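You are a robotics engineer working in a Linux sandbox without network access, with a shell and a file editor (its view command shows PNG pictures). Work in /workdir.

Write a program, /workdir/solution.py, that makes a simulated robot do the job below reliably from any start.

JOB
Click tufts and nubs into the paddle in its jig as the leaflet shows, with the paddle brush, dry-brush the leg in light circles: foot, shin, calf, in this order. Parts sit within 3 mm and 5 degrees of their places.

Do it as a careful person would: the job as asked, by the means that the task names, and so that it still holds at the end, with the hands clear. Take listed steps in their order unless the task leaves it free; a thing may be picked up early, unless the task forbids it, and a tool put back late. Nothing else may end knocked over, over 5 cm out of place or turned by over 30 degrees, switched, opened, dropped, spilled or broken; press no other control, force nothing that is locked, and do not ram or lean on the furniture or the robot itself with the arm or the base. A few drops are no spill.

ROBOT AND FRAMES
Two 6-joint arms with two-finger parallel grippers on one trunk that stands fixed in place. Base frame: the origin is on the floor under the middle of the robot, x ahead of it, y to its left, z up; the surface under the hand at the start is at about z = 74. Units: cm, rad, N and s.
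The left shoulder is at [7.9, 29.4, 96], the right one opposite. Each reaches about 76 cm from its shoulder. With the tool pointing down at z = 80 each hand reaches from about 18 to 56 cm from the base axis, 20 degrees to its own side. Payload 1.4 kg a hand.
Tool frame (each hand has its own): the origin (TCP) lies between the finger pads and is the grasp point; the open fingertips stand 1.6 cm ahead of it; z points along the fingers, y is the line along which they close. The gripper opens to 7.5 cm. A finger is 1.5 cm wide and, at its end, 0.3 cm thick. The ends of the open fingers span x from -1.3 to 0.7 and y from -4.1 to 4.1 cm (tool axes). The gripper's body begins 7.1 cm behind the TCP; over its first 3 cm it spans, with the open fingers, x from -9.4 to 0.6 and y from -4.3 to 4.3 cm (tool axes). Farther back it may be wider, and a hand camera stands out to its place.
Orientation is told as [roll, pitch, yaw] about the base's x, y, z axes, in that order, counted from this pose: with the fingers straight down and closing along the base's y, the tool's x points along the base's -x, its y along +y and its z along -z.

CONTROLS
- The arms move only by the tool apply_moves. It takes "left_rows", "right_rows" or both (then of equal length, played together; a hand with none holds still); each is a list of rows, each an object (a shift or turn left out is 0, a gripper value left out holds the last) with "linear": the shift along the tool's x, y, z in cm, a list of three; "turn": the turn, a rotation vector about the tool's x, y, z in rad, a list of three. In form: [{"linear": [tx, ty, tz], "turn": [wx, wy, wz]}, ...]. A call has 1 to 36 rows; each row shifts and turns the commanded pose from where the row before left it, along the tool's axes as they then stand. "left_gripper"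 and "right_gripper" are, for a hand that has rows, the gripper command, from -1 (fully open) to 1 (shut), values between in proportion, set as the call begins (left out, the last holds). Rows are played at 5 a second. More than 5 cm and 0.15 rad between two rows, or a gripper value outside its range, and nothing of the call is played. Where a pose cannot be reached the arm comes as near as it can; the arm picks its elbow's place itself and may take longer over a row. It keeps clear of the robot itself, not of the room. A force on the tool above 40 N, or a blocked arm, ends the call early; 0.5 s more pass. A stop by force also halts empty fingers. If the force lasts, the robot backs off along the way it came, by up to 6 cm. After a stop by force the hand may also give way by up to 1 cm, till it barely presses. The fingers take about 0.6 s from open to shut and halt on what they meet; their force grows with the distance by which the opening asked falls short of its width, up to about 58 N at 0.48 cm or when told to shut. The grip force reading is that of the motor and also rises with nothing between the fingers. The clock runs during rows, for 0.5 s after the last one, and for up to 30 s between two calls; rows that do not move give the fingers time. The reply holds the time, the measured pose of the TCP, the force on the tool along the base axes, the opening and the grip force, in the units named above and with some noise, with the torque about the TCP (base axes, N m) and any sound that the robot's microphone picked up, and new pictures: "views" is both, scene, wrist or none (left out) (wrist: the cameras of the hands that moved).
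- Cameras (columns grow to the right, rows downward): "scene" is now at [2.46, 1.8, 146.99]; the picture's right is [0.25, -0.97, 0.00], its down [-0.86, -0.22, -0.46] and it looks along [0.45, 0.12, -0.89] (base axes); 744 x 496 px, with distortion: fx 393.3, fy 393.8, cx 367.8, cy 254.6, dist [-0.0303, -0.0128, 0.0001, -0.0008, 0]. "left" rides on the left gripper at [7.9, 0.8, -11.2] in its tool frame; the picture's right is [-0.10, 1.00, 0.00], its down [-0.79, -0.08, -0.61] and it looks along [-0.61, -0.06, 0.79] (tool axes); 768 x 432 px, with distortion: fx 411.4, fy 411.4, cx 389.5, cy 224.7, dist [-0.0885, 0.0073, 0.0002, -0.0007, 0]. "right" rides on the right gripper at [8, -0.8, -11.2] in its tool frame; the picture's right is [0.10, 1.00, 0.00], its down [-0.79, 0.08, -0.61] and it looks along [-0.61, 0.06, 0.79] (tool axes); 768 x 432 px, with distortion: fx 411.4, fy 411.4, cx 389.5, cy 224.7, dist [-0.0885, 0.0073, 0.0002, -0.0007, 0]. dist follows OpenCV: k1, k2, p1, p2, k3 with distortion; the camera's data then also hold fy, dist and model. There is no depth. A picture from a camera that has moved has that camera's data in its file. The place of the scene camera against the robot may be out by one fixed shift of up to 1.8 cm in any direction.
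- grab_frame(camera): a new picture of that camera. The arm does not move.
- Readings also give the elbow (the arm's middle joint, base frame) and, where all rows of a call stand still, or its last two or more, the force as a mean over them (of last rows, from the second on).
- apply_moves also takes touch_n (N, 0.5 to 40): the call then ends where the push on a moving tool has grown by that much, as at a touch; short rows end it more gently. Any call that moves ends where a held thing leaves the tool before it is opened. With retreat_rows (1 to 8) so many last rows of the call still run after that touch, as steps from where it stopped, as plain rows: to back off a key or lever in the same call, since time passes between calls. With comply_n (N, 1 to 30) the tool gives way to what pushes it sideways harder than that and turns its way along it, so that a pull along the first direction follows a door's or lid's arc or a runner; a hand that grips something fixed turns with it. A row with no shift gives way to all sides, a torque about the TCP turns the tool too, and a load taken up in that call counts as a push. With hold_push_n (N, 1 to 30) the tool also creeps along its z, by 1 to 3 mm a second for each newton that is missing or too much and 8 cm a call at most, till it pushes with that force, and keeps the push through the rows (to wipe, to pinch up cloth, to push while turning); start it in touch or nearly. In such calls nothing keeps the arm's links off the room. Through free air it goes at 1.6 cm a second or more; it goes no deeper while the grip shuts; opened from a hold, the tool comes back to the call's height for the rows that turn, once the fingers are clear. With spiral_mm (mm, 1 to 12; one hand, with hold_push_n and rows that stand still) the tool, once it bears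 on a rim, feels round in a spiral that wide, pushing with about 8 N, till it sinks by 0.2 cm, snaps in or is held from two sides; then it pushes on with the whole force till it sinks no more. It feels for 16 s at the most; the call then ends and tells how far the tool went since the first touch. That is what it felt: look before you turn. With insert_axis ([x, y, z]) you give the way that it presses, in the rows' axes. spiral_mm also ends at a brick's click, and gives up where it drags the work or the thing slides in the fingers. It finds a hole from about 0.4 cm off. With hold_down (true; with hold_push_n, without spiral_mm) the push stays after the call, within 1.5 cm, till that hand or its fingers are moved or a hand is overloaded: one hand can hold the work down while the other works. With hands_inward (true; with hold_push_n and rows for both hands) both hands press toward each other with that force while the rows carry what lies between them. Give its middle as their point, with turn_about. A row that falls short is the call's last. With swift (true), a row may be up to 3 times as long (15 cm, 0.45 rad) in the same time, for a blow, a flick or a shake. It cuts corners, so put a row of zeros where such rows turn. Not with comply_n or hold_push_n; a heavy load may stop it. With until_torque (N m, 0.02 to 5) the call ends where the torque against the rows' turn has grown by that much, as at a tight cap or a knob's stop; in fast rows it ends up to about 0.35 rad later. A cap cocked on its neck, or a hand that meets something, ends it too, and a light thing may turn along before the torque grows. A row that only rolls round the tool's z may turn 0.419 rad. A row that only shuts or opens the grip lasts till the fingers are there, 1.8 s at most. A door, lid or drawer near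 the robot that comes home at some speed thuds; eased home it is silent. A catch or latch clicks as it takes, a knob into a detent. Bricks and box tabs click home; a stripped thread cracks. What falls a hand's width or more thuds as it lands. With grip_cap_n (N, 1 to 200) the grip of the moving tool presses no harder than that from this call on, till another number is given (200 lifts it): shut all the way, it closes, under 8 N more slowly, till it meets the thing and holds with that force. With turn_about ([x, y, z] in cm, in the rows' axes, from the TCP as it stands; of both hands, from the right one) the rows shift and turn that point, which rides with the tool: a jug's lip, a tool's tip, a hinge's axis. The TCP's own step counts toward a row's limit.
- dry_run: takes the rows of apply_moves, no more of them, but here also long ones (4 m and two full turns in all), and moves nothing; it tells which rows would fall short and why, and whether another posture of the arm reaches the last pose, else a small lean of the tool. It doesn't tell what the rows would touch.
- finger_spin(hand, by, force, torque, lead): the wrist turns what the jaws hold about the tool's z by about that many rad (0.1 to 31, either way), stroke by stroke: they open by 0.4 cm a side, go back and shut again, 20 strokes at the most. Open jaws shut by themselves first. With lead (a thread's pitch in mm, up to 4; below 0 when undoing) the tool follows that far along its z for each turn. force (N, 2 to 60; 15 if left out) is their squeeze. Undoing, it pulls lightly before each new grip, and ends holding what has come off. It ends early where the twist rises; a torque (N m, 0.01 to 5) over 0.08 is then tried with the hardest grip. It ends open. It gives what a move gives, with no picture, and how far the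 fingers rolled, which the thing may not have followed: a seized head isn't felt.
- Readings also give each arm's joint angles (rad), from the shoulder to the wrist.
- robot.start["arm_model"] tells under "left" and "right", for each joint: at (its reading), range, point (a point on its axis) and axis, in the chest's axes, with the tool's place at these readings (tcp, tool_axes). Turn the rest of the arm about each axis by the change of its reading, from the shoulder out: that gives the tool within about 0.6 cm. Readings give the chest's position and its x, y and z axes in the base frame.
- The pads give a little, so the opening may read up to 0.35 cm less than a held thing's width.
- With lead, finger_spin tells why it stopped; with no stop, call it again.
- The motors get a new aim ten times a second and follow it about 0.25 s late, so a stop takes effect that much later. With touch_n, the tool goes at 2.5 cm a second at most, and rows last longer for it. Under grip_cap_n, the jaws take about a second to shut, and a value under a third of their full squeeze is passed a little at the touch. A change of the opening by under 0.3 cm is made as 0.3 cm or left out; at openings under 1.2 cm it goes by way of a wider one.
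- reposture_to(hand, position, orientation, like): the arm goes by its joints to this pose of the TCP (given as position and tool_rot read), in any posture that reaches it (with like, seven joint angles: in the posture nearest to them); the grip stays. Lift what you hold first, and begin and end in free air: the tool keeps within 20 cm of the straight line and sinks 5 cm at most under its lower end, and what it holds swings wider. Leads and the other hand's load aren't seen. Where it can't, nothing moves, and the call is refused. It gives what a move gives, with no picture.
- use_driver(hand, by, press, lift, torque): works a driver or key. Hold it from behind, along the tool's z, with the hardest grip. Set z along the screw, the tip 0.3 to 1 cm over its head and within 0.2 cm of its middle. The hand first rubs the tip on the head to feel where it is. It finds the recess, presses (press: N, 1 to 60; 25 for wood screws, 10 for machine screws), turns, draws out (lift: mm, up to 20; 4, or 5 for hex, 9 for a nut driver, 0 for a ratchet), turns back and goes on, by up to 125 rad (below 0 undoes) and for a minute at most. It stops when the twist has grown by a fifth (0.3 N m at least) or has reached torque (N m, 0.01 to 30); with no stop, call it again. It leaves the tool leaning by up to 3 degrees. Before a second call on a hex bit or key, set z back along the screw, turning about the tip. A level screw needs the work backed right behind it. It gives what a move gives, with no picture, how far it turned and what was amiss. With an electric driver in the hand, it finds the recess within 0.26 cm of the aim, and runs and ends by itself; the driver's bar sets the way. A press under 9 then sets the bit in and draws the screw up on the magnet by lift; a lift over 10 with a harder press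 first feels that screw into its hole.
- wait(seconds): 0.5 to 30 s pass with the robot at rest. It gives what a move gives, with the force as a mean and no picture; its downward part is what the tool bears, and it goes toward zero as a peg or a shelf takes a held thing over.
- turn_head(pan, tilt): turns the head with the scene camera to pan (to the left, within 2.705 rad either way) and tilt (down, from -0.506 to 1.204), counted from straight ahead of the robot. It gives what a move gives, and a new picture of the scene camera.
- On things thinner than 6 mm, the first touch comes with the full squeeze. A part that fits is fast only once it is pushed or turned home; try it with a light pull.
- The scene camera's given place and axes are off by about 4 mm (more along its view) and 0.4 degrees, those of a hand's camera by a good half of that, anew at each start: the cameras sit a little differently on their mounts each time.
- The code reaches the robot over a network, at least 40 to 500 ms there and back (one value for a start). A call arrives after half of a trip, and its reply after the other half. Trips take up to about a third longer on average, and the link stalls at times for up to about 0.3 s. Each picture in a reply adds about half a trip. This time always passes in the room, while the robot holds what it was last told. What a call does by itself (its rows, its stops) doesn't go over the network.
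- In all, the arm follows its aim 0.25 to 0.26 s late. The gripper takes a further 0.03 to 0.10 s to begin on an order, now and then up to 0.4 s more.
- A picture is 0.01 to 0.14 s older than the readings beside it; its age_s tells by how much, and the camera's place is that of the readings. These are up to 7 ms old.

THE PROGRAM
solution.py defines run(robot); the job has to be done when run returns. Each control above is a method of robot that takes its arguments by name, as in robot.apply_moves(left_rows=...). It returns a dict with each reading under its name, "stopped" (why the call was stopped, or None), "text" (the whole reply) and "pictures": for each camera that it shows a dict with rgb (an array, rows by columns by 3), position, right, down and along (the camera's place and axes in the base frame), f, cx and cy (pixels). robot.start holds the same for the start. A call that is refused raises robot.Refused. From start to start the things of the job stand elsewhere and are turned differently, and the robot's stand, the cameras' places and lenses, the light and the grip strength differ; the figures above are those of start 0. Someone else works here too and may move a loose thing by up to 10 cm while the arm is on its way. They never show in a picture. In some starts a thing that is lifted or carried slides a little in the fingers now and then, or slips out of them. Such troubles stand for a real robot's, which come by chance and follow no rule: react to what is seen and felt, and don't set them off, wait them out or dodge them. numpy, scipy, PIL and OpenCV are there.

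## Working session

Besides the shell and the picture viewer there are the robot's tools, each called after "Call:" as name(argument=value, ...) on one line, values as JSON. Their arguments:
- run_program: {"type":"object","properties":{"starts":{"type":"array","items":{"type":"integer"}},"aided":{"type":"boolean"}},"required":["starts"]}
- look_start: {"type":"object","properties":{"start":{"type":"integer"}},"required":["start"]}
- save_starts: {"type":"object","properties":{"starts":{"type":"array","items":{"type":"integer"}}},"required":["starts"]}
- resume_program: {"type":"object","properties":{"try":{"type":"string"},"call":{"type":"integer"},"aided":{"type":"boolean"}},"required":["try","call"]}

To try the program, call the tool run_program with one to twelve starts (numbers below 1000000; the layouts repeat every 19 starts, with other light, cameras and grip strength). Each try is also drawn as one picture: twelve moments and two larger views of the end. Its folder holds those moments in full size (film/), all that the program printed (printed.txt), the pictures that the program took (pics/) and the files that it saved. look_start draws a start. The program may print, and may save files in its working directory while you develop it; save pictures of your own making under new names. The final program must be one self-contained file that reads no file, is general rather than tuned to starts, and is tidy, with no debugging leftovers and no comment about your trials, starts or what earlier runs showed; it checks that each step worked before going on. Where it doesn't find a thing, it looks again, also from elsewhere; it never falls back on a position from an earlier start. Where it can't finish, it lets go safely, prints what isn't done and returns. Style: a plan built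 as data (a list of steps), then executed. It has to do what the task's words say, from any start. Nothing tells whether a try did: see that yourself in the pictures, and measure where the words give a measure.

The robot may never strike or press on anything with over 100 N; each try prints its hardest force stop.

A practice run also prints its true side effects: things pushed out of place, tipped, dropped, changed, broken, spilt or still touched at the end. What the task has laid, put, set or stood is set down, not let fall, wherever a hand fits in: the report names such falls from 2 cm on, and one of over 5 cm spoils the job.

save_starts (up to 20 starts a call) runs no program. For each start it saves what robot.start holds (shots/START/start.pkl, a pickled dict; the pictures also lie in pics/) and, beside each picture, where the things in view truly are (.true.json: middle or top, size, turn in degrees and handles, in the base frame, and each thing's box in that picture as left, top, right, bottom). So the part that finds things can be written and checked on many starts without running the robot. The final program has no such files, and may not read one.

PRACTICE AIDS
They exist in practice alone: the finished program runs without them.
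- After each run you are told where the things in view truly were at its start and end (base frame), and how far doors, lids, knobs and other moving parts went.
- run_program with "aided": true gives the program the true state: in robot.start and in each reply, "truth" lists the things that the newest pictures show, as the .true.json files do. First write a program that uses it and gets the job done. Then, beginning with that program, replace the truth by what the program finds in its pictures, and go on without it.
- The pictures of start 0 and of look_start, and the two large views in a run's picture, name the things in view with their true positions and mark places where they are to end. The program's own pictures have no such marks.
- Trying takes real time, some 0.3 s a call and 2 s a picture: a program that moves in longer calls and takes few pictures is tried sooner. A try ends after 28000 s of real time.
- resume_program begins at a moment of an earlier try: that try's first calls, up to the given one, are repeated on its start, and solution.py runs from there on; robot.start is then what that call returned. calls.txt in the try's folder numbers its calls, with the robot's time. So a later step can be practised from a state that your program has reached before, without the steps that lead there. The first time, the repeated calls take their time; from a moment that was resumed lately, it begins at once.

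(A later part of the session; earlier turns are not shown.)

```bash
cd /workdir; cat dev/p5_assembly.py
```

```text
# ---------------------------------------------------------------- clicking the parts in

CARRY_Z = 83.3    # a carried part's foot clears the fitted tufts at this height
TOUCH = 10        # a push that the joints' friction doesn't explain


def grip_on(kind, heading, tilt, depth=1.0, beyond=0.0):
    """The tool's pose in the frame of an upright part, with the fingertips so deep below its top
    and so far beyond its axis."""
    axes = tool_axes(heading, tilt)
    return pose(UP * (HEIGHT[kind] - depth) - axes @ (FINGERTIP + (beyond, 0, 0)), axes)


def least_tilt(arm, place, aside=0.0):
    """The hand leans outward the more, the farther it has to reach."""
    for tilt in np.arange(0.28, 0.8, 0.03):
        goal = pose(place) @ grip_on("pale", arm.bearing(place) + aside, tilt)
        if arm.reaches(raised(goal, 3)):
            return tilt
    return 9.0


def finger_room(points, parts):
    """The least gap between some points of the fingers and some upright parts."""
    room = 9.0
    for part in parts:
        local = apply(inverse(part.frame), points)
        beside, above = norm(local[:, :2], axis=1) - WIDTH[part.kind] / 2, local[:, 2] - HEIGHT[part.kind]
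        room = min(room, np.maximum(beside, above).min())
    return room


def seat(bench, hole):
    """The pose of a part that is home in a hole."""
    return bench.paddle.frame @ pose((*HOLES[hole], -PEG))


def choose_part(bench, kind, hole):
    """The part, arm and tilt for a hole, such that the hands need lean little for the whole kind."""
    parts = [p for p in bench.parts if p.kind == kind and p.holder is None]
    holes = [h for k, h in LEAFLET if k == kind and h not in bench.filled]
    at_parts, at_holes = (np.array([[least_tilt(arm, frame[:3, 3]) for arm in bench.arms] for frame in frames])
                          for frames in ([p.frame for p in parts], [seat(bench, h) for h in holes]))
    tilts = np.maximum(at_holes[:, None], at_parts)
    costs = tilts + [0.06 * (arm is not (bench.viewer or bench.left)) for arm in bench.arms]
    row = holes.index(hole)
    column = dict(zip(*linear_sum_assignment(costs.min(2) ** 6)))[row]
    side = costs[row, column].argmin()
    if tilts[row, column, side] > 1:
        raise Failed("the part is out of reach")
    return parts[column], bench.arms[side], tilts[row, column, side]


def way_in(bench, arm, kind, hole, tilt):
    """The heading and the grip that leave the fingers most room between the fitted parts."""
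    home = pose(seat(bench, hole)[:3, 3])
    near = [part for part in bench.filled.values() if norm(part.frame[:3, 3] - home[:3, 3]) < 3.5]
    fingers = hand_points(WIDTH[kind] + 0.2)
    fingers = fingers[fingers[:, 2] > -1.4]
    options = []
    for aside in np.arange(-1.25, 1.26, 0.125):
        heading = arm.bearing(home[:3, 3]) + aside
        if aside == 0 or arm.reaches(raised(home @ grip_on(kind, heading, tilt), 2)):
            for depth, beyond in product((1.0, 1.2) if kind == "nub" else (0.8, 1.0), (-0.35, -0.15, 0.1, 0.3)):
                room = finger_room(apply(home @ grip_on(kind, heading, tilt, depth, beyond), fingers), near)
                merit = min(3 * room, room + 0.4, 0.9) + 0.3 * depth - 0.15 * abs(aside) - 0.2 * abs(beyond - 0.1)
                options.append((merit, heading, (tilt, depth, beyond)))
    return max(options)[1:]


def must_look(bench, arm):
    """Looks, if need be again from higher up and, where the hand is free, from farther back."""
    if not bench.look(arm):
        back = 5 * arm.frame[:3, 0] * (1, 1, 0) * (arm.frame[2, 3] > CARRY_Z + 1)
        arm.rise(2).shift(back).pause().play(views="wrist")
        if not bench.look(arm):
            raise Failed("the hand camera doesn't find the board")


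def hover(bench, arm, place, heights, aside=0.0, look=must_look):
    """Looks at a place from some heights. The camera looks ahead, so the hand stays short of it."""
    park(bench, bench.other(arm))
    heading = arm.bearing(place) + aside
    for height in heights:
        spot = (*place[:2], PLATE_Z) + rot(UP * heading) @ (-height, 0, height)
        goal = pose(spot) @ grip_on("pale", heading, min(least_tilt(arm, spot, aside), 0.8))
        arm.to(goal, 0.8).pause().play(WIDE, views="wrist")
        look(bench, arm)


def survey(bench, side):
    """Looks at the rack from above, to learn how far an arm's readings are off."""
    hover(bench, getattr(bench, side), (0, -15 if side == "left" else -20), (11, 8))


def pick(bench, arm, part, goal, width, wander=0.06):
    """Grips a part with the tool at a goal and queues its lifting. Between the closing
    fingers the part may wander by about so much."""
    above = raised(goal, CARRY_Z - part.frame[2, 3])
    if bench.viewer is not arm or part.astray:
        park(bench, bench.other(arm))
        arm.to(raised(above, 1), 0.8).pause().play(views="wrist")
        bench.look(arm)
    arm.to(above, 0.8).to(raised(goal, 2.3), 0.3, ease=True).pause().play(width + 1.6, views="wrist")
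    must_look(bench, arm)
    fit = bench.fit_part(part, level(2 * wander, 0), 6)
    if fit.support < 0.3:
        raise Failed("the part is not where it was")
    goal = pose(gap(part.frame, fit.frame)[:3]) @ goal
    part.put(fit.frame)
    for attempt in range(4):
        arm.nudge(goal, ease=True, gain=0.55 if attempt else 0.9).play(views="wrist")
        must_look(bench, arm)
        if norm(arm.miss(goal) @ goal[:3, :3] * (1, 0.7, 0.8)) < 0.16 + 0.04 * attempt:
            break
        if arm.push > 1.5 * TOUCH:
            raise Failed("something is in the fingers' way")
    arm.pause(2).play(0, views="wrist")
    must_look(bench, arm)
    if abs(arm.opening + 0.2 - width) > 0.4:
        raise Failed("the fingers missed the part")
    resting = bench.fit_part(part, (np.array([wander, wander, 0.01]), wander / 2), 50 * wander)
    lifted = bench.fit_part(part, (np.array([0.02, 0.02, 0.3]), 0.02), 12)
    part.put((lifted if lifted.support > resting.support + 0.15 else resting).frame, arm)
    arm.rise(1, 0.12).rise(CARRY_Z - part.frame[2, 3] - 0.5).pause()


def fit_held(bench, part):
    """Fits a held part to its own hand's picture, which tells nothing along the line of sight."""
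    arm = part.holder
    lever = part.frame[:3, 3] - apply(arm.frame, FINGERTIP - (0, 0, 0.5))
    sight = part.frame[:3, 3] - arm.camera[:3, 3]
    across = arm.frame[:3, 1]
    upward = np.cross(sight, across) / norm(sight)
    axes = np.array([upward, across, np.cross(upward, across)]).T
    return bench.fit_part(part, (np.array([0.1, 0.05, 0.005]), np.array([0.02, 0.005, 0.02]), axes, lever), 9)


def still_held(bench, part):
    """Looks whether the part sits in the fingers as it did."""
    if part.holder.opening < EMPTY:
        raise Failed("the part slipped out")
    must_look(bench, part.holder)
    fit = fit_held(bench, part)
    steady = fit.support > 0.28 and norm(gap(part.frame, fit.frame)[:3]) < 0.15
    if steady and fit.support > (0.35 if part.kind == "nub" else 0.5):
        part.put(fit.frame, part.holder)
    return steady


def along_pads(shift, turn, tool):
    """Shifts and turns, as for leeway(), of something that slides between a tool's fingers."""
    return np.array([shift, 0, shift]), np.array([0, turn, 0]), tool[:3, :3]


def view_from_side(bench, part):
    """Holds a part before the other hand's camera, to see how it has slid or swung in the fingers."""
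    arm, other = part.holder, bench.other(part.holder)
    place = apply(arm.base, (arm.pivots[0] + other.pivots[0]) / 2 + (36, 0, -2))
    arm.to(pose(place, tool_axes(arm.bearing(place), 0.3)), 0.8).play()
    other.to(pose(place, tool_axes(other.bearing(place), 0.6)) @ pose((9, 0, -12))).pause().play(WIDE, views="wrist")
    bench.view, bench.viewer = bench.link.view(other.side), other
    tool, eye = arm.frame, other.camera[:3, 3]
    flank = finger_flank(np.sign(apply(inverse(tool), eye)[1]) * arm.opening / 2)
    for reach in (36, 6):
        hand = bench.fit(placed(flank, tool), tool, along_pads(0.5, 0.003, tool), reach, front=other.fingers, spacing=2.0)
        tool = hand.frame
    head, fits = pose(UP * (HEIGHT[part.kind] - 0.5)), []
    for swing in np.arange(-1.2, 1.3, 0.2):
        guess = tool @ moved(part.offset @ head, np.array([0, 0, 0, 0, swing, 0]))
        fits.append(bench.fit(far_first(placed(PART[part.kind], guess @ inverse(head)), eye), guess,
                              along_pads(0.2, 0.1, tool), 9, front=placed(flank[:1], tool), spacing=1.5))
    best = max(fits, key=lambda fit: fit.support * fit.samples ** 0.3)
    park(bench, other)
    if min(hand.support, best.support) < 0.45:
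        raise Failed("the part is not to be seen from the side")
    part.offset = inverse(tool) @ best.frame @ inverse(head)
    bench.view, bench.viewer = bench.link.view(arm.side), arm
    part.put(fit_held(bench, part).frame, arm)


def feel_in(bench, arm, home, peg):
    """Wiggles a peg that has caught on the edge of its hole; how far it ends above and beside its seat."""
    for force in (2, 3, 0):
        must_look(bench, arm)
        lack = arm.miss(home(), peg)
        above, beside = -lack[2], norm(lack[:2])
        if not force or above < 0.35 or beside > 0.25 or arm.push < TOUCH / 3:
            return above, beside
        arm.wiggle(force).play(views="wrist")


def try_peg(bench, part, home, wary):
    """Lines the peg up over its hole and lowers it; True if it has gone in. It isn't pushed where
    it meets the rim, nor, when wary, where the part seems to have moved in the fingers."""
    arm, peg = part.holder, apply(part.offset, UP * PEG / 2)
    above = raised(home(), CARRY_Z - (home() @ part.offset)[2, 3])
    arm.to(above, 0.8).pause().to(raised(home(), 3.4), 0.25, ease=True).pause().play(views="wrist")
    for attempt in range(6):
        if (not still_held(bench, part) and wary) or arm.push > TOUCH:
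            return False
        if attempt == 5 or attempt and norm(arm.miss(home(), peg)[:2]) < 0.07 + 0.02 * attempt:
            break
        arm.nudge(raised(home(), 1.2), peg, ease=True, gain=0.55 if attempt else 0.9).play(views="wrist")
    for height, gain in ((0.3, 0.55), (-0.25, 1.0)):
        arm.nudge(raised(home(), height), peg, 0.07, gain=gain).play(views="wrist")
        above, beside = feel_in(bench, arm, home, peg)
        if above > 0.45 and (height < 0 or beside > 0.2 or arm.push > TOUCH / 2):
            return False
    return True


def lower_peg(bench, part, home):
    """Guides the held part's peg into a hole; home() is the tool's pose once it is in."""
    arm, gripped, clicks = part.holder, part.offset, bench.link.clicks
    for attempt in range(4):
        if try_peg(bench, part, home, wary=not attempt):
            return
        arm.queue(arm.read, 0.15).pause().play()
        if bench.link.clicks > clicks:          # a jammed peg may snap in as the push is eased
            return
        arm.rise(2, 0.15).rise(4)
        view_from_side(bench, part)
        room = finger_room(apply(home(), hand_points(arm.opening)), bench.filled.values())
        slid, swung = norm(gap(gripped, part.offset)[:3]), angle_between(gripped[:3, 2], part.offset[:3, 2])
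        if slid > 0.2 and (swung > 0.2 or room < 0.1 or not arm.reaches(raised(home(), 2))):
            raise Failed("the part sits askew in the fingers")
        if slid < 0.2:
            part.offset = moved(gripped, gap(gripped, part.offset) * np.repeat([0.5, 0.2], 3))
    raise Failed("the peg doesn't find its hole")


def over_hole(bench, part, hole, heading):
    """The tool pose that holds the part upright in its seat."""
    axis = part.offset[:3, 2]
    axes = tool_axes(heading, np.arctan2(-axis[0], -axis[2]))
    axes = rot(np.cross(axes @ axis, UP)) @ axes
    return pose(seat(bench, hole)[:3, 3] - axes @ part.offset[:3, 3], axes)


def press_down(bench, arm, clicks):
    """Presses, harder and with a wiggle if need be, till so many parts have clicked; then eases off."""
    at_rest = arm.read
    for force, wiggle in ((14, 0), (5, 3), (4, 4)):
        if bench.link.clicks < clicks:
            arm.press(-UP * np.clip(30 - arm.push, 0, force), 0.08)
            (arm.wiggle(wiggle) if wiggle else arm.pause()).play()
    arm.queue(at_rest, 0.3).play()


def insert(bench, kind, hole):
    """Takes a part from the rack and presses it into its hole."""
    part, arm, tilt = choose_part(bench, kind, hole)
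    heading, grip = way_in(bench, arm, kind, hole, tilt)
    place = part.frame[:3, 3]

    def home():
        return over_hole(bench, part, hole, heading)

    try:
        pick(bench, arm, part, pose(place) @ grip_on(kind, arm.bearing(place), *grip), WIDTH[kind])
        lower_peg(bench, part, home)
        press_down(bench, arm, len(bench.filled) + 1)
    except Failed:
        if bench.link.clicks <= len(bench.filled):
            part.astray = True
            raise
    if arm.miss(home())[2] < -0.3:              # the paddle has come up with the part
        arm.rise(arm.miss(home())[2], 0.1).pause().play()
    note_fitted(bench, part, hole)
    arm.play(WIDTH[kind] + 0.3)
    arm.rise(1.5, 0.15).rise(4).play()


def note_fitted(bench, part, hole):
    part.put(seat(bench, hole), bench.paddle)
    bench.filled[hole] = part


def press_home(bench, hole):
    """Presses on top of a part that stands in its hole, with the corner of the shut fingers."""
    part, corner = bench.filled[hole], FINGERTIP + (0.55, 0, 0)
    place = part.frame[:3, 3]
    arm = min(bench.arms, key=lambda a: least_tilt(a, place))
    axes = tool_axes(arm.bearing(place), least_tilt(arm, place))

    def goal(height):
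        return pose(apply(part.frame, UP * (HEIGHT[part.kind] + height)) - axes @ corner, axes)

    hover(bench, arm, place, [6])
    clicks, there = bench.link.clicks, bench.fit_part(part, (0.1, 0.02), 3).support > 0.47
    if there:
        arm.to(goal(2), 0.4, ease=True).pause().play(0, views="wrist")
        for height, gain in ((0.8, 0.9), (0.7, 0.55), (-0.6, 0.55)):
            must_look(bench, arm)
            arm.nudge(goal(height), corner, 0.1, height > 0, gain).play(views="wrist")
        must_look(bench, arm)
        there = arm.miss(goal(0), corner)[2] < 0.35 or bench.link.clicks > clicks
        if there:
            press_down(bench, arm, clicks + 1)
        arm.rise(1.5, 0.15).rise(3).play()
    if not there:
        bench.filled.pop(hole).lose()
        raise Failed(f"no part stands in the {hole} hole")


def click_in(bench, kind, hole):
    """Clicks a part into a hole, and any that has come out of an earlier one."""
    if not bench.in_jig:
        put_back(bench)
    for kind, hole in LEAFLET[:LEAFLET.index((kind, hole)) + 1]:
        for part in [p for p in bench.parts if p.astray and hole not in bench.filled]:
            stand_up(bench, part)
            if part.kind == kind and norm(gap(part.frame, seat(bench, hole))[:3]) < 0.5:
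                note_fitted(bench, part, hole)
        if hole not in bench.filled:
            insert(bench, kind, hole)
    newest = list(bench.filled)[-1]
    suspects = sorted((h for h, part in bench.filled.items() if HEIGHT[part.kind] == HEIGHT[kind]),
                      key=lambda h: norm(np.subtract(HOLES[h], HOLES[newest])))
    for hole in suspects[:1] + suspects[:4]:
        if bench.link.clicks < len(bench.filled):
            press_home(bench, hole)
    if bench.link.clicks < len(bench.filled):
        raise Failed("a part doesn't click home")
```

```bash
cd /workdir; cat dev/p6_brush.py dev/p7_leg.py
```

```text
# ---------------------------------------------------------------- handling the brush

HANDLE_Z = -0.8                       # the handle's middle, from the paddle's face
ROUND_HANDLE = 4.7                    # the opening with which a hand comes to the handle
FACE_DOWN = rot([np.pi, 0, 0])

# A tool pose in the paddle's frame, the way from which the hand comes, and the opening it reads.
Grip = namedtuple("Grip", "tool way width")


def handle_grip(side, lean, along):
    """A grip from the paddle's face (side 1) or back (side -1), the fingers leaning toward its head."""
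    axes = tool_axes(0, lean) if side > 0 else FACE_DOWN @ tool_axes(np.pi, -lean)
    return Grip(pose((along, 0, HANDLE_Z), axes), side * UP, 2.34)


FACE_GRIP = handle_grip(1, 0.4, -15.5)
BACK_GRIP = handle_grip(-1, 0.75, -13.5)    # leaning far, the soft wrist cushions the bristles
NECK_GRIP = Grip(pose((-7.3, 0, HANDLE_Z), rot(UP * 0.25) @ rot([-np.pi / 2, 0, 0])), np.array([0, -1, 0]), 1.5)
PICK_UP_GRIPS = ([FACE_GRIP] + [handle_grip(1, lean, -17.3) for lean in (0.25, 0.4, 0.6)]
                 + [handle_grip(-1, lean, along + 3 * lean) for lean in np.arange(-0.6, 0.5, 0.2) for along in (-17, -15.3)])


def holding(brush, grip, distance=0.0):
    """The tool's pose for a grip on the brush at a pose, or so far short of it."""
    return brush @ pose(grip.way * distance) @ grip.tool


def meeting_place(bench, grip):
    """The brush's pose at which the hands pass it to each other, pitched to suit the left hand's grip."""
    tilt = np.arctan2(grip.tool[0, 2], -grip.tool[2, 2]) % (2 * np.pi)
    axes = rot(UP * -0.6) @ rot([-0.25, 0, 0]) @ rot([0, 0.9 * (tilt - 0.4), 0])
    return bench.right.base @ pose(bench.right.pivots[0] + (34, 38, 6.5), axes) @ pose(-NECK_GRIP.tool[:3, 3])


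def carry(bench, frame, pace=0.6, ease=False):
    """Queues a move of the held brush to a pose."""
    return bench.paddle.holder.to(frame @ inverse(bench.paddle.offset), pace, ease)


def find_brush(bench, arm, reaches=(45, 9), freedom=(0.5, 0.03)):
    """Corrects from a hand's picture where the brush is; how much of its outline shows, 0 if it isn't seen."""
    bench.view, bench.viewer = bench.link.view(arm.side), arm
    brush = bench.paddle
    solids = bench.brush_solids(arm.camera[:3, 3])
    hands = bench.other(arm).fingers + arm.fingers
    middle = start = brush.frame @ pose((-10, 0, HANDLE_Z))
    for reach in reaches:
        fit = bench.fit(placed(solids, middle @ inverse(start)), middle, freedom, reach, front=hands)
        middle = fit.frame
    if fit.support < 0.5:
        return 0.0
    brush.put(middle @ inverse(start) @ brush.frame, brush.holder)
    return fit.support


def close_on_handle(bench, arm, grip):
    """Grips the handle; then the hand that held it before lets go."""
    brush, giver = bench.paddle, bench.paddle.holder
    arm.pause(2).play(0)
    if abs(arm.opening - grip.width) > 0.35:
        raise Failed(f"the {arm.side} hand missed the handle")
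    slid = gap(pose(), inverse(arm.frame) @ holding(brush.frame, grip)) * (1, 0, 1, 0, 1, 0)
    brush.put(arm.frame @ moved(pose(), slid) @ inverse(grip.tool), arm)
    brush.astray, bench.grip = False, grip
    if giver:
        giver.play(ROUND_HANDLE)


def look_around(bench, arm):
    """Checks the hand's place against the leg or the board, whichever it is over, if they show."""
    over_leg = apply(inverse(bench.leg), arm.frame[:3, 3])[1] > -14
    return look_at_leg(bench) if over_leg else bench.look(arm)


def at_handle(brush, relief, grip, roll):
    """The tool's pose for a grip on the lying brush, and by how much it is raised to clear the ground."""
    tool = brush.frame @ moved(grip.tool, np.array([0, 0, 0, roll, 0, 0]))
    height = max(0, 0.1 - relief.gaps(apply(tool, hand_points(ROUND_HANDLE))).min())
    return raised(tool, height), height


def way_to_handle(bench, relief):
    """The best grip for the left hand on the brush as it lies, and its roll about the handle."""
    arm, brush, options = bench.left, bench.paddle, []
    for grip, roll in product(PICK_UP_GRIPS, (0, 0.2, -0.2, 0.4, -0.4)):
        tool, height = at_handle(brush, relief, grip, roll)
        if height < 2 and tool[2, 2] < -0.5:
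            cost = height + 3 * abs(roll) + 0.7 * (grip is not FACE_GRIP) - 0.3 * grip.tool[0, 2]
            options.append((cost, grip, roll, tool))
    for _, grip, roll, tool in sorted(options, key=lambda option: option[0]):
        if arm.reaches(tool) and arm.reaches(raised(tool, 5)):
            return grip, roll
    raise Failed("the brush lies so that the hand can't take it")


def take_brush(bench):
    """Takes the brush up from where it lies, as deep between the fingers as there is room."""
    arm, brush = bench.left, bench.paddle
    if brush.astray:
        find_stray_brush(bench)
    relief = Relief(scenery(bench, brush))
    grip, roll = way_to_handle(bench, relief)
    park(bench, bench.right)
    for height, pace in ((8, 0.8), (3, 0.4)):
        arm.to(raised(at_handle(brush, relief, grip, roll)[0], height), pace).pause().play(ROUND_HANDLE, views="wrist")
        if brush.astray:
            look_around(bench, arm)
            find_brush(bench, arm, (21, 6), (0.5, 0.015))
        else:
            must_look(bench, arm)
    arm.nudge(at_handle(brush, relief, grip, roll)[0]).play()
    close_on_handle(bench, arm, grip)
    arm.rise(2, 0.15).rise(3).pause().play(views="wrist")
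    look_around(bench, arm)
    find_brush(bench, arm, (12, 6))


def take_over(bench, arm, grip, distance):
    """A hand comes from a distance to the brush, as its camera shows it, and takes it from the other."""
    brush = bench.paddle
    arm.to(holding(brush.frame, grip, distance), 0.5).pause().play(ROUND_HANDLE, views="wrist")
    if not find_brush(bench, arm):
        raise Failed(f"the {arm.side} hand's camera doesn't find the brush")
    for _ in range(3):
        arm.nudge(holding(brush.frame, grip), pace=0.3).play(views="wrist")
        find_brush(bench, arm, (9,))
        if norm(arm.miss(holding(brush.frame, grip))) < 0.4:
            break
    close_on_handle(bench, arm, grip)


def hold_brush(bench, grip):
    """Gets the brush into the left hand with a grip. To turn it over, the right hand takes it
    by its neck and swings it round for the left to grip anew."""
    left, right, brush = bench.left, bench.right, bench.paddle
    if not brush.holder:
        take_brush(bench)
    if bench.grip is grip:
        return
    if brush.holder is left:
        old = bench.grip
        if old is BACK_GRIP:
            hold_over_foot(bench)
        else:
            left.rise(8, 0.8)
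        carry(bench, meeting_place(bench, old)).pause().play()
        right.to(holding(brush.frame, NECK_GRIP, 14))
        take_over(bench, right, NECK_GRIP, 6)
        left.to(holding(brush.frame, old, 4), 0.4).pause()
    left.to(holding(meeting_place(bench, FACE_GRIP) @ pose((-10, 0, 0)), FACE_GRIP, 3), 0.7).play(ROUND_HANDLE)
    carry(bench, meeting_place(bench, grip)).pause().play()
    find_brush(bench, left)
    take_over(bench, left, grip, 4)
    right.to(holding(brush.frame, NECK_GRIP, 5), 0.4).to(holding(brush.frame, NECK_GRIP, 14)).play()
    park(bench, right)
    if grip is BACK_GRIP:
        hold_over_foot(bench)


def lies_in_jig(brush):
    """The jig leaves the paddle more play along the handle than across it."""
    change = gap(IN_JIG, brush.frame)
    return norm(change[:3] * (0.7, 1, 1)) < 0.55 and norm(change[3:5]) < 0.06


def put_back(bench):
    """Lays the brush into its jig. Low down it hides the jig, so the last bit goes by the readings."""
    arm, brush = bench.left, bench.paddle
    hold_brush(bench, FACE_GRIP)
    for height in (10, 5):
        carry(bench, raised(IN_JIG, height), ease=height < 10).pause().play(views="wrist")
        must_look(bench, arm)
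        find_brush(bench, arm, (21, 6))
    for height in (3.5, 2.2, 1.3, -0.1):
        arm.nudge(raised(IN_JIG, height) @ inverse(brush.offset), brush.offset[:3, 3], ease=height > 2).play()
        if height > 3:
            bench.look(arm)
    brush.put(IN_JIG)
    brush.lose()
    arm.play(ROUND_HANDLE)
    arm.rise(5).to(holding(IN_JIG @ pose((9, 0, 0)), FACE_GRIP, 11), 0.7).pause().play(views="wrist")
    must_look(bench, arm)
    if not (find_brush(bench, arm, (21, 6)) and lies_in_jig(brush)):
        raise Failed("the brush doesn't lie flat in its jig")
    brush.astray = False


# ---------------------------------------------------------------- brushing the leg

BRISTLES = np.array([0.5, 0, HEIGHT["pale"] - PEG])    # the middle of their ends, in the paddle's frame
CIRCLE = 5.6                                           # the label asks for over 4 cm across
LIGHT_FORCES = (2.5, 3.0, 3.0, 3.5, 3.5)               # round after round; the label allows 8 N


def fit_leg(bench, leg, reaches):
    """Corrects where the leg lies, and how the hand stands above it, from the newest picture."""
    arm = bench.viewer
    tool, shown = arm.frame, pose()
    for reach in reaches:
        fit = bench.fit(placed(LEG, shown @ leg), tool, (1, 0.04), reach, front=bench.layers()[2], spacing=6.0)
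        shown = fit.frame @ inverse(tool) @ shown
    if fit.support > 0.65:
        seen = shown @ leg
        bench.leg = pose((*seen[:2, 3], SKIN_Z), rot(UP * heading_of(seen[:3, 0])))
        arm.correct(bench.leg @ inverse(seen) @ tool)
    return fit.support > 0.65


def look_at_leg(bench):
    arm = bench.left
    bench.view, bench.viewer = bench.link.view(arm.side), arm
    return fit_leg(bench, bench.leg, (12, 6)) or fit_leg(bench, bench.leg, (33, 12, 6))


def speckle(bench, patch):
    """How speckled a patch is in the newest hand picture; bare skin is smooth."""
    steps = np.arange(-1.2, 1.3, 0.2)
    grid = np.stack(np.meshgrid(steps, steps, [0]), -1)[:, :, 0] + PATCHES[patch]
    light = bench.view.sample(bench.view.project(apply(inverse(bench.viewer.camera) @ bench.leg, grid)))[..., 0]
    return np.percentile(np.abs(np.diff(light)), 85) / light.mean()


def brushing(bench, patch, height, aside=(0, 0)):
    """The brush's pose with its bristles level, so high above a patch and so far beside it."""
    spot = apply(bench.leg, PATCHES[patch])
    axes = rot(UP * (bench.left.bearing(spot) - 1.05)) @ FACE_DOWN
    return pose(spot + UP * height + axes @ ((*aside, 0) - BRISTLES), axes)


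def find_leg(bench):
    for view, board in overviews(bench):
        bench.leg = leg_in(view, board)
        if bench.leg is not None:
            return


def hold_over_foot(bench):
    """The way between the leg and the hands' meeting place leads through here."""
    carry(bench, brushing(bench, "foot", 14, (5, 0)), 0.8).play()


def inspect(bench, patch):
    """Holds the brush aside to look at a patch; True if it is flaky."""
    for attempt in range(3):
        if attempt:
            find_leg(bench)
        carry(bench, brushing(bench, patch, 7 + 2 * attempt, (10, 6))).pause().play(views="wrist")
        if look_at_leg(bench):
            return speckle(bench, patch) > 0.06
    raise Failed("the hand camera doesn't find the leg")


def touch_skin(bench, start, sag):
    """Lowers the brush till the skin holds it back, and so learns how it is pitched in the hand."""
    arm, brush = bench.left, bench.paddle
    for height in np.arange(2.0, -4.1, -0.5):
        arm.step_to(arm.joints_for(raised(start, height) @ inverse(brush.offset))[0] + sag)
        arm.pause().play()
        reached = apply(brush.frame, BRISTLES)[2] - SKIN_Z
        if reached - height > 0.45:
            lever = np.cross(arm.frame[:3, 1], apply(brush.frame, BRISTLES) - arm.frame[:3, 3])[2]
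            brush.offset = pose(axes=rot([0, -reached / lever, 0])) @ brush.offset
            return
    raise Failed("the bristles don't meet the skin")


def brush_patch(bench, patch):
    """Brushes a patch in circles till its flakes are gone."""
    arm, brush = bench.left, bench.paddle

    def on_circle(angle, height=0.0):
        return pose(rot(UP * angle)[:, 0] * CIRCLE / 2) @ brushing(bench, patch, height)

    hold_brush(bench, BACK_GRIP)
    inspect(bench, patch)
    for force in LIGHT_FORCES:
        carry(bench, on_circle(0, 5)).pause()
        carry(bench, on_circle(0, 3), 0.3).pause().play(views="wrist")
        if not look_at_leg(bench):
            arm.rise(4)
            inspect(bench, patch)
            continue
        sag = arm.aim - arm.joints
        touch_skin(bench, on_circle(0), sag)
        for angle in np.linspace(0, 8 * np.pi, 72):
            push = force * (0.5 * rot(UP * angle)[:, 1] - UP)
            arm.step_to(arm.joints_for(on_circle(angle) @ inverse(brush.offset))[0] + sag
                        + arm.strain(push, apply(brush.offset, BRISTLES)))
        arm.play()
        arm.rise(5)
        if not inspect(bench, patch):
            return
    raise Failed("the flakes don't come off")
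```

```bash
cd /workdir; cat dev/p8_mishaps.py dev/p9_plan.py; cat dev/r0.py dev/e8.py dev/e17.py dev/z_debug.py dev/build.sh
```

```text
# ---------------------------------------------------------------- after a mishap

TILTS = (-0.6, -0.45, -0.3, -0.15, 0.1, 0.3, 0.45, 0.55, 0.65, 0.75)
MOST_LEAN = 0.6       # a part that leans no more than this gets its peg into a socket
CELLS = np.array([(x, y, z) for x, z in ((-10.55, PLATE_Z), (-3.05, PLATE_Z), (-19.3, BOARD_Z))
                  for y in (-25.25, -19.75, -14.25)])     # between the sockets, and before the rack
LOOKS = {"nub": ["nub"], "pale": ["pale", "brass"], "dark": ["dark", "lit dark", "brass"],
         "paddle": ["wood", "lit wood", "pale", "nub"]}
SURROUNDS = [Solid("floor", box((-45, 0), (-39, 51), [0]), "board", 0),
             Solid("table", box((-26, 10), (-39, 51), [TABLE_Z]), "board", 0),
             Solid("leaflet", box((10.5, 30), (-60, 60), [110]), "card", 0)]


class Relief:
    """The heights of some solids as a map. Away from the board, clutter is assumed."""
    PITCH, CORNER, SHAPE = 0.15, (-45, -60), np.array([500, 850])

    def __init__(self, solids):
        self.heights = np.full(self.SHAPE, TABLE_Z + 9, np.float32)
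        for solid in sorted(SURROUNDS + solids, key=lambda s: s.points[:, 2].max()):
            cv2.fillConvexPoly(self.heights, cv2.convexHull(self.cells(solid.points)[:, ::-1].copy()),
                               float(solid.points[:, 2].max()))

    def cells(self, points):
        return np.clip((points[:, :2] - self.CORNER) / self.PITCH, 0, self.SHAPE - 1).astype(np.int32)

    def gaps(self, points):
        return points[:, 2] - self.heights[tuple(self.cells(points).T)]

    def clears(self, tool, opening):
        return self.gaps(apply(tool, hand_points(opening))).min() > 0


def scenery(bench, without, eye=UP * 200):
    """The solids of all that is known to lie on the table, but for one thing."""
    loose = [part for part in bench.parts if not part.holder and part is not without]
    brush = bench.brush_solids(eye) if bench.in_jig and without is not bench.paddle else []
    return [PLANK] + placed(LEG, bench.leg) + BOARD + bench.part_solids(loose, eye) + brush


def unexplained(bench, view, camera, thing):
    """For each pixel, how much more it looks like a thing than like what is known to be there."""
    known = scenery(bench, thing, camera[:3, 3])
    owners = view.paint(placed(known, inverse(camera)))[0]
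    seen, expected = tone(view.rgb), tone([COLOUR[s.colour] for s in known + [PLANK]])[owners]
    seen -= np.median((seen - expected)[owners < len(known)], axis=0)
    mismatch = np.min([unlike(seen - tone(COLOUR[colour])) for colour in LOOKS[thing.kind]], axis=0)
    return np.maximum(0, np.minimum(unlike(seen - expected), 0.6) - mismatch)


def sightings(bench, view, camera, thing, height=0.8):
    """The likeliest places for a part, at a height above what it rests on."""
    eye, relief, evidence = camera[:3, 3], Relief(scenery(bench, thing)), unexplained(bench, view, camera, thing)
    size = 0.63 * view.focal[0] / norm(eye - thing.frame[:3, 3])
    blobs = cv2.GaussianBlur(evidence, (0, 0), size) - cv2.GaussianBlur(evidence, (0, 0), 2.5 * size)
    found = []
    for _ in range(40):
        _, strength, _, pixel = cv2.minMaxLoc(blobs)
        cv2.circle(blobs, pixel, int(4 * size), 0, -1)
        ray = camera[:3, :3] @ view.rays(pixel)
        heights = np.array([TABLE_Z, BOARD_Z, PLATE_Z, FACE_Z, SKIN_Z]) + height
        points = eye + np.outer((heights - eye[2]) / min(ray[2], -0.05), ray)
        found += [(strength / (20 + norm(place - thing.frame[:3, 3])), place)
                  for place in points[np.abs(relief.gaps(points) - height) < 0.25]]
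    return [place for _, place in sorted(found, key=lambda entry: -entry[0])]


def free_seats(bench, part):
    """Where a part's foot can go: in the rack's free sockets, and in the paddle's free holes."""
    seats = [(x, y, PLATE_Z - PEG) for x, y in SOCKETS] + [seat(bench, hole)[:3, 3] for hole in HOLES]
    others = np.array([other.frame[:3, 3] for other in bench.parts if other is not part])
    return [np.array(place) for place in seats if norm(others - place, axis=1).min() > 1]


def lying(kind, middle, heading):
    """The pose of a part on its side, with its head toward a heading."""
    return pose(middle, rot(UP * heading) @ rot([0, np.pi / 2, 0])) @ pose(-UP * HEIGHT[kind] / 2)


def foot_in(socket, axis):
    """Where the foot of a part is that leans in a socket."""
    lean = axis * (1, 1, 0)
    return socket + (UP - axis) * PEG / 2 + norm(lean) * (0.8 * UP - 0.25 * lean)


def guesses_for(bench, part):
    """Fits of a stray part to the newest hand picture: on its side, on its peg, in a seat or leaning in one."""
    half = UP * HEIGHT[part.kind] / 2
    low, high = (sightings(bench, bench.view, bench.viewer.camera, part, height)[:2] for height in (0.8, half[2]))
    fits = []
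    for guess in ([lying(part.kind, place, turn * np.pi / 8) for place in low for turn in range(16)]
                  + [pose(place - half) for place in high]):
        part.put(guess)
        fits.append(bench.fit_part(part, (np.array([0.4, 0.4, 0.03]), np.array([0.03, 0.03, 0.2])), 27))
    for free in free_seats(bench, part):
        if any(norm(free - place) < 5 for place in low + high):
            part.put(pose(free))
            fits.append(bench.fit_part(part, level(0.05, 0)))
        if any(norm(free - place) < 2.5 for place in low):
            for turn, lean in product(range(12), (0.65, 1.05)):
                axes = rot(UP * turn * np.pi / 6) @ rot([0, lean, 0])
                part.put(pose(foot_in(free, axes[:, 2]), axes))
                fits.append(bench.fit_part(part, (0.05, 0.1)))
    others = np.array([apply(other.frame, half) for other in bench.parts if other is not part])
    return [fit for fit in fits if fit.support > 0.5 and norm(others - apply(fit.frame, half), axis=1).min() > 1.2]


def seated(bench, part, frame):
    return frame[2, 2] > 0.95 and any(norm(frame[:3, 3] - free) < 0.3 for free in free_seats(bench, part))


def find_part(bench, part):
    """Takes a hand camera to where the head camera shows something like the part, and to where
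    it was. Each further look, from another side, tells between the poses that fit the one before."""
    view, board = next(overviews(bench))
    last = part.frame
    hints = [hint for hint in sightings(bench, view, inverse(board), part) if apply(inverse(bench.leg), hint)[1] < -20]
    for hint in hints[:1] + [last[:3, 3]] + hints[1:3]:
        arm = min(bench.arms, key=lambda a: norm(hint - apply(a.base, a.pivots[0])))
        fits = []
        for aside in np.array([0, 0.7, 0.2]) * (1 if arm is bench.right else -1):
            part.put(pose(hint))
            hover(bench, arm, np.clip(hint[:2], (-15, -28), (0, 0)), [5], aside)
            options = []
            for fit in fits:
                part.put(fit.frame)
                again = bench.fit_part(part, level(0.05, 0.03), 3)
                options.append((fit.support + again.support + 0.2 * seated(bench, part, fit.frame), again.frame))
            merit, frame = max(options, key=lambda option: option[0], default=(0, pose(hint)))
            part.put(frame)
            if merit > 1.2:
                return
            fits = guesses_for(bench, part)
    part.put(last)
    raise Failed("the part is not to be seen")


def stray_grip(kind, frame, quarter, tilt):
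    """The tool's pose on a part at some pose, and the width between the fingers. They close across
    the part, or on one that lies, from end to end if they are turned by an odd number of quarters."""
    axes, lies = tool_axes(heading_of(frame[:3, 2]) + quarter * np.pi / 2, tilt), abs(frame[2, 2]) < 0.7
    along, width = (HEIGHT[kind] / 2, HEIGHT[kind]) if lies and quarter % 2 else (HEIGHT[kind] - 1, WIDTH[kind])
    below = lies * (WIDTH[kind] / 2 - 0.25 - max(0.6 * np.sin(tilt), -0.8 * np.sin(tilt)))
    return pose(apply(frame, UP * along) - UP * below - axes @ FINGERTIP, axes), width


def can_go(arm, relief, tool, width):
    return relief.clears(tool, width + 1.6) and arm.reaches(tool) and arm.reaches(raised(tool, 6))


def stands(bench, relief, arm, part):
    """The ways in which an arm can come to a free socket: the foot's place and the tool's axes."""
    sockets = sorted((free for free in free_seats(bench, part) if free[2] < PLATE_Z),
                     key=lambda free: abs(norm(free - apply(arm.base, arm.pivots[0])) - 42))
    tools = [(socket, pose(socket) @ grip_on(part.kind, arm.bearing(socket) + aside, tilt))
             for aside, socket, tilt in product((0, 0.7, -0.7, 1.4, -1.4), sockets[:3], TILTS)]
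    return [(socket, tool[:3, :3]) for socket, tool in tools if can_go(arm, relief, tool, WIDTH[part.kind])]


def best_stand(ways, axis):
    """The least lean of a part whose axis is given in the tool's frame, and the way that has it."""
    leans = [max(angle_between(axes @ axis, UP), 0.2) for _, axes in ways]
    return (min(leans), ways[np.argmin(leans)]) if ways else (np.pi, None)


def stow(bench, part, socket, axes):
    """Sets the held part's peg into a socket and draws the part upright in a light grip."""
    arm, gripped = part.holder, UP * (HEIGHT[part.kind] - 1)

    def home():
        return pose(foot_in(socket, axes @ part.offset[:3, 2]) - axes @ part.offset[:3, 3], axes)

    lower_peg(bench, part, home)
    way = socket + gripped - apply(part.frame, gripped)
    part.put(pose(socket))
    try:
        arm.pause(5).shift(way, 0.04).pause().play(0, grip_cap_n=3)
    finally:
        arm.play(WIDTH[part.kind] + 1.2, grip_cap_n=200)
    arm.rise(2, 0.15).rise(5).play()


def lay_down(bench, relief, part, takers):
    """Lays the held part down, turned so that one of some arms can lean far toward its peg."""
    arm, kind = part.holder, part.kind
    for tilt, cell, turn in product(TILTS[1:5], CELLS, sorted(np.arange(-3, 3.1, 0.25), key=abs)):
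        frame, *nearly = (lying(kind, cell + UP * WIDTH[kind] / 2, heading_of(part.frame[:3, 2]) + turn + off)
                          for off in (0, -0.15, 0.15))
        axes = rot(UP * turn) @ arm.frame[:3, :3]
        tool = pose(apply(frame, UP * 1.6) - axes @ apply(part.offset, UP * 1.6), axes)
        if can_go(arm, relief, raised(tool, 0.3), arm.opening) and any(
                all(can_go(taker, relief, *stray_grip(kind, near, 0, tilt)) for near in nearly) for taker in takers):
            break
    else:
        raise Failed("there is no place for the part")
    arm.to(raised(tool, 6), 0.6).pause().to(raised(tool, 2.5), 0.3).pause().play(views="wrist")
    for height in (1, 0):
        must_look(bench, arm)
        arm.nudge(raised(tool, height)).play(views="wrist")
    part.put(frame)
    arm.play(arm.opening + 1.2)
    arm.rise(2, 0.15).rise(5).play()


def take_stray_part(bench, relief, part, ways):
    """Picks a part up with the grip that gets it most nearly upright, rather not one tried before."""
    options = []
    for arm, quarter, tilt in product(bench.arms, range(4), TILTS):
        tool, width = stray_grip(part.kind, part.frame, quarter, tilt)
        if can_go(arm, relief, tool, width):
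            lean = best_stand(ways[arm], part.frame[:3, 2] @ tool[:3, :3])[0]
            tries = sum(norm(gap(tool, old) * np.repeat([1, 5], 3)) < 1.2 for old in bench.grips_tried)
            options.append(((lean if lean < MOST_LEAN else width) + 0.1 * abs(tilt - 0.2) + tries, arm, tool, width))
    if not options:
        raise Failed("no hand gets at the part")
    _, arm, tool, width = min(options, key=lambda option: option[0])
    bench.grips_tried.append(tool)
    pick(bench, arm, part, tool, width, 0.2)


def stand_up(bench, part):
    """Gets a stray part to stand in a socket. A hand takes it leaning one way and sets it in
    leaning the other; where there is no room for that, it first lays the part down elsewhere."""
    for _ in range(6):
        if not part.holder:
            find_part(bench, part)
            if seated(bench, part, part.frame):
                part.astray = False
                return
        relief = Relief(scenery(bench, part))
        ways = {arm: stands(bench, relief, arm, part) for arm in bench.arms}
        if not part.holder:
            take_stray_part(bench, relief, part, ways)
        lean, way = best_stand(ways[part.holder], part.offset[:3, 2])
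        if lean < MOST_LEAN + 0.15:
            stow(bench, part, *way)
        else:
            lay_down(bench, relief, part, [arm for arm in bench.arms if ways[arm]])
    raise Failed("the part doesn't stand in a socket")


def brush_in(bench, view, camera):
    """The level pose at which the paddle's shape covers most of what looks like it in the head picture."""
    pitch, corner = 0.5, (-35, -45, FACE_Z)
    grid = np.stack(np.mgrid[:94, :200, :1], -1)[:, :, 0] * pitch + corner
    pixels = view.project(apply(inverse(camera), grid)).astype(np.float32)
    above, found = cv2.remap(unexplained(bench, view, camera, bench.paddle), pixels, None, cv2.INTER_LINEAR), []
    above = np.minimum(above, 0.25)
    for heading in np.arange(0, 2 * np.pi, np.pi / 36):
        shape = np.zeros((101, 101), np.float32)
        for solid in placed(PADDLE, pose(axes=rot(UP * heading))):
            cv2.fillConvexPoly(shape, cv2.convexHull(np.round(solid.points[:, 1::-1] / pitch + 50).astype(np.int32)), 1)
        match = cv2.filter2D(above, -1, shape - cv2.GaussianBlur(shape, (0, 0), 6), borderType=cv2.BORDER_CONSTANT)
        found.append((match.max(), pose(grid[np.unravel_index(match.argmax(), match.shape)], rot(UP * heading))))
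    frame = max(found, key=lambda entry: entry[0])[1]
    spots = np.vstack([ring(0, 0, 0, 4 * share, 2.5 * share) for share in (0.3, 0.65, 1)])
    light = view.sample(view.project(apply(inverse(camera) @ frame, spots[None])))[..., 0]
    return frame if light.std() > 0.14 * light.mean() else frame @ pose(axes=FACE_DOWN)     # the back is plain


def find_stray_brush(bench):
    """Finds the brush with the head camera, then with the left hand's how high each end of it lies."""
    arm, brush = bench.left, bench.paddle
    for view, board in overviews(bench):
        eye, seen, fits = inverse(board)[:3, 3], brush_in(bench, view, inverse(board)), []
        brush.put(seen)
        hover(bench, arm, apply(seen, (-7, 0, 0)), [11], look=look_around)
        for heights in product((76.5, 78.5, 80.5, 82.5), (76.3, 79)):
            head, end = (eye + (point - eye) * (height - eye[2]) / (point[2] - eye[2])
                         for point, height in zip(apply(seen, [(0, 0, 0), (-19, 0, 0)]), heights))
            axes = rot(np.cross(seen[:3, 0], head - end) / norm(head - end)) @ seen[:3, :3]
            brush.put(pose(head, axes) @ pose(-UP * HANDLE_Z))
            fits.append((find_brush(bench, arm, (45, 12, 6), (1, 0.1)), brush.frame))
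        found, frame = max(fits, key=lambda entry: entry[0])
        brush.put(frame)
        if found:
            return
        clear_hands(bench)


def recover(bench):
    """Takes stock: notes what has left the hands, takes them clear, and finds board and paddle anew."""
    for thing in bench.parts + [bench.paddle]:
        if thing.holder in bench.arms and thing.holder.opening < EMPTY:
            thing.lose()
    holders = [thing.holder for thing in bench.parts + [bench.paddle]]
    for arm in sorted(bench.arms, key=lambda a: a in holders):
        if arm not in holders:
            arm.play(arm.opening + 1)
        if arm.frame[2, 3] < CARRY_Z + 5:
            arm.rise(2, 0.15).rise(5).play()
        elif arm not in holders and norm(gap(bench.left.frame, bench.right.frame)[:3]) < 20:
            arm.shift(-8 * arm.frame[:3, 2]).play()
        park(bench, arm)
    view, board = next(overviews(bench))
    if bench.in_jig:
        brush = bench.paddle
        fit = view.fit(placed(bench.brush_solids(inverse(board)[:3, 3]), inverse(brush.frame)), board @ brush.frame,
                       leeway(*level(0.3, 0.05), board[:3, :3]), 3, placed(BOARD, board), spacing=2.0)
        if fit.support < 0.5:
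            brush.lose()


def let_go(bench):
    """Sets down what the hands still hold, on the rack if nothing better works, and clears them."""
    with suppress(Failed):
        recover(bench)
        if bench.paddle.holder:
            put_back(bench)
    for thing in [t for t in bench.parts + [bench.paddle] if t.holder in bench.arms]:
        arm = thing.holder
        with suppress(Failed):
            arm.rise(5).shift((CELLS[1] - thing.frame[:3, 3]) * (1, 1, 0)).play()
            arm.rise(PLATE_Z - thing.frame[2, 3], 0.2).play(touch_n=8)
        with suppress(Failed):
            arm.play(ROUND_HANDLE)
    with suppress(Failed):
        clear_hands(bench)


# ---------------------------------------------------------------- the plan

ATTEMPTS = 6
PLAN = (
    [("check the hand cameras", find_cameras, ()), ("find the board", find_board, ()), ("find the leg", find_leg, ())]
    + [(f"check the {side} hand against the board", survey, (side,)) for side in ("right", "left")]
    + [(f"click a {kind} part into the {hole} hole", click_in, (kind, hole)) for kind, hole in LEAFLET]
    + [("see where the leg lies now", find_leg, ()),
       ("take the brush", hold_brush, (FACE_GRIP,)),
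       ("turn the bristles down", hold_brush, (BACK_GRIP,))]
    + [(f"brush the {patch}", brush_patch, (patch,)) for patch in ("foot", "shin", "calf")]
    + [("turn the bristles up", hold_brush, (FACE_GRIP,)),
       ("put the brush back", put_back, ()),
       ("take the hands away", clear_hands, ())]
)


def carry_out(bench, title, step, arguments):
    """Does a step, anew after a mishap; False if it can't be done."""
    for attempt in range(ATTEMPTS):
        try:
            if attempt:
                recover(bench)
            step(bench, *arguments)
            return True
        except Failed as mishap:
            print(f"Mishap while trying to {title}: {mishap}.")
    return False


def run(robot):
    bench = Bench(robot)
    for index, entry in enumerate(PLAN):
        if not carry_out(bench, *entry):
            let_go(bench)
            print("Not done: " + "; ".join(title for title, _, _ in PLAN[index:]) + ".")
            return
    print("Done.")

def tr(b):
    T=b.link.reply.get('truth',[])
    for t in T:
        if t['name']=='paddle brush':
            F=inverse(b.left.base)@b.paddle.frame; d=np.subtract(t['centre'],t['handles'][0])
            note('      TRUTH',t['centre'],t['tilt'],t['foot_top_z'],'dir',d/norm(d),'mine',apply(b.paddle.frame,(-7.0,0,-.8)),round(float(np.degrees(angle_between(F[:3,2],UP))),1),F[:3,0]); break
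def assume(b):
    b.parts=[Thing(k,pose()) for k,h in LEAFLET]
    for p,(k,h) in zip(b.parts,LEAFLET): p.put(seat(b,h),b.paddle); b.filled[h]=p
def _fb(r,pre,b,a,*x):
    if sys._getframe(2).f_code.co_name=='find_stray_brush': _OUT.append(_OUT.pop()+' %.2f'%_S[0]); return
    note('      BRUSH',bool(r),_S[0],gap(pose((-10,0,0)),inverse(pre)@b.paddle.frame@pose((-10,0,0)))*[1,1,1,57,57,57]); tr(b)
_wrap(None,'find_brush',_fb,lambda b,*x:b.paddle.frame)
_wrap(None,'close_on_handle',lambda r,pre,b,a,g:note('      GRIP',gap(g.tool,inverse(b.paddle.offset))*[1,1,1,57,57,57]),lambda b,*x:tr(b))

def _fl(r,pre,b,p): note('      FLAKY',p,float(r)*100,[round(float(_speckle(b,q))*100,1) for q in PATCHES]); tr(b)
_speckle=speckle
_wrap(None,'speckle',_fl)
_wrap(None,'touch_skin',lambda r,pre,b,s,sag:(note('      TOUCH pitch',np.degrees(gap(pre,b.paddle.offset)[4]),'total',gap(BACK_GRIP.tool,inverse(b.paddle.offset))*[1,1,1,57,57,57],'sag',np.round(sag*1000)),tr(b)),lambda b,*x:b.paddle.offset)
_wrap(None,'find_stray_brush',lambda r,pre,b:tr(b))

_wrap(None,'way_to_handle',lambda r,*a:note('      WAY',r[0] is FACE_GRIP,r[0].tool[0,3],float(np.arcsin(r[0].tool[0,2])),r[1]))
_wrap(None,'brush_in',lambda r,*a:note('      HEAD',r[:3,3],heading_of(r[:3,0]),r[2,2]))
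_K=[]
def drop(b):
    if not _K: _K.append(int(abs(b.link.robot.start['left_position'][0])*100+abs(b.link.robot.start['right_position'][1])*100))
    _K[0]+=1; k=_K[0]%5; arm=b.left; note('DROP',k)
    if k==1: carry(b,brushing(b,'shin',7,(10,6))).play()
    if k==2: carry(b,meeting_place(b,BACK_GRIP)).play()
    if k==3: carry(b,brushing(b,'calf',3)).play()
    if k==4:
        F=b.paddle.frame; carry(b,moved(F,gap(F,meeting_place(b,BACK_GRIP))*.5)).play()
    b.paddle.lose()
    with suppress(Failed): arm.pause(4).play(WIDE)
    recover(b)
_H=("hold",hold_brush,(BACK_GRIP,))
PLAN=PLAN[:20]+[("drop",drop,()),_H]*4+PLAN[-3:]
ATTEMPTS=2


# ======== DEV ONLY
import pickle, traceback, time, io, sys
np.set_printoptions(precision=2, suppress=True, linewidth=200, formatter={'float': lambda x: '%.2f' % x})
_LOG = []; _OUT = []; _B = []
def note(*a): _OUT.append(' '.join(str(round(x, 2)) if isinstance(x, float) else str(x) for x in a))
def _wrap(owner, name, after=None, before=None):
    d = globals() if owner is None else None
    if d is not None and name not in d: return
    f = d[name] if d is not None else getattr(owner, name)
    def g(*a, **k):
        pre = before(*a, **k) if before else None
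        r = f(*a, **k)
        if after: after(r, pre, *a, **k)
        return r
    if d is not None: d[name] = g
    else: setattr(owner, name, g)
def _strip(r):
    return {**r, 'pictures': {c: {k: v for k, v in p.items() if k != 'rgb'} for c, p in r['pictures'].items()}}
_N = [0]
def _call(r, pre, link, control, **k):
    _LOG.append((control, k, _strip(r))); _N[0] += len(r['pictures'])
    sides = [s for s in ('left', 'right') if s + '_rows' in k]
    extra = [l for l in r['text'].split('\n') if not l.startswith(('left_', 'right_', 'chest', 'head', 'clock', 'left joints', 'right joints')) and l not in ('done', 'taken', 'moved')]
    note('  #%d p%d t%.1f' % (len(_LOG) - 1, _N[0], r['clock']), control if not sides else '', *['%s%d open %.2f F%s' % (s[0].upper(), len(k[s + '_rows']), r[s + '_opening'], r[s + '_ft_force']) for s in sides], ' | '.join(extra)[:300])
_wrap(Link, '__call__', _call)
_wrap(Arm, 'correct', before=lambda a, seen: note('      fix', apply(seen, FINGERTIP) - apply(a.frame, FINGERTIP), np.degrees(gap(a.frame, seen)[3:]), 'tip', apply(seen, FINGERTIP), 'sup', _S[0]))
_S = [0]
def _fit(r, pre, *a, **k): _S[0] = r.support
_wrap(View, 'fit', _fit)
_wrap(Arm, 'miss', lambda r, pre, a, *x: 'miss' in _OUT[-1] or sys._getframe(2).f_code.co_name == 'nudge' and 0 or note('      miss', r))
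_wrap(Bench, 'look', lambda r, pre, b, a: r or note('      LOOK FAILED', _S[0]))
_wrap(Bench, '__init__', lambda r, pre, b, robot: _B.append(b))
_wrap(Bench, 'fit_part', lambda r, pre, b, p, *x: sys._getframe(2).f_code.co_name in ('find_part', 'guesses_for') or note('      part', p.kind, r.support, gap(p.frame, r.frame) * [1, 1, 1, 57, 57, 57], 'paddle', gap(IN_JIG, b.paddle.frame)[[0, 1, 5]] * [1, 1, 57]))
_wrap(None, 'pick', before=lambda b, a, p, g, *x: note('PICK', a.side, p.kind, p.frame[:3, 3], np.array([heading_of(-g[:3, 0]) - a.bearing(g[:3, 3]), -np.arcsin(g[2, 0]), *x])))
_wrap(None, 'lower_peg', before=lambda b, p, home: note('INSERT', 78.2 if (home() @ p.offset)[2, 3] > 77.2 else 76.6, home()[:3, 3], np.array([heading_of(-home()[:3, 0]) - p.holder.bearing(home()[:3, 3]), -np.arcsin(home()[2, 0])])))
for _n in ('press_home', 'stow', 'lay_down', 'recover', 'let_go', 'find_part', 'find_stray_brush', 'take_brush', 'take_over'): _wrap(None, _n, before=lambda *a, n=_n: note(n.upper()))
_wrap(None, 'view_from_side', lambda r, pre, b, p: note('      SIDE', gap(pre, p.offset) * [1, 1, 1, 57, 57, 57]), lambda b, p: note('SIDE_VIEW') or p.offset)
_wrap(Bench, 'fit', lambda r, *a, **k: sys._getframe(2).f_code.co_name == 'view_from_side' and _OUT.append(_OUT.pop() + ' %.2f' % r.support))
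_wrap(None, 'sightings', lambda r, *a: note('      SIGHT', *r))
_wrap(None, 'find_part', lambda r, pre, b, p: note('      FOUND', apply(p.frame, UP * HEIGHT[p.kind] / 2), p.frame[:3, 2]))
_print = print
def print(*a): note('PRINT', *a); _print(*a)
def _step(title, f):
    def g(b, *a):
        note('==', title); return f(b, *a)
    return g
_run = run
def run(robot):
    global PLAN
    PLAN = [(t, _step(t, f), a) for t, f, a in PLAN]
    _LOG.append(('start', {}, _strip(robot.start))); _N[0] = 2
    try: _run(robot)
    except Exception:
        note(traceback.format_exc()); print(traceback.format_exc()[-600:])
    finally:
        if type(robot).__name__ != 'Replay':
            pickle.dump(_LOG, open('log.pkl', 'wb')); open('notes.txt', 'w').write('\n'.join(_OUT) + '\n')
#!/bin/bash
# build.sh [extra dev files...]  -> solution.py ; "final" for no debug tail
cd /workdir
cat dev/p[0-9]_*.py > solution.py
if [ "$1" != final ]; then cat dev/z_debug.py "$@" >> solution.py; fi
python3 -c "exec(open('solution.py').read())" && wc -l solution.py
mkdir -p old; cp solution.py old/sol_$(date +%H%M%S).py
```

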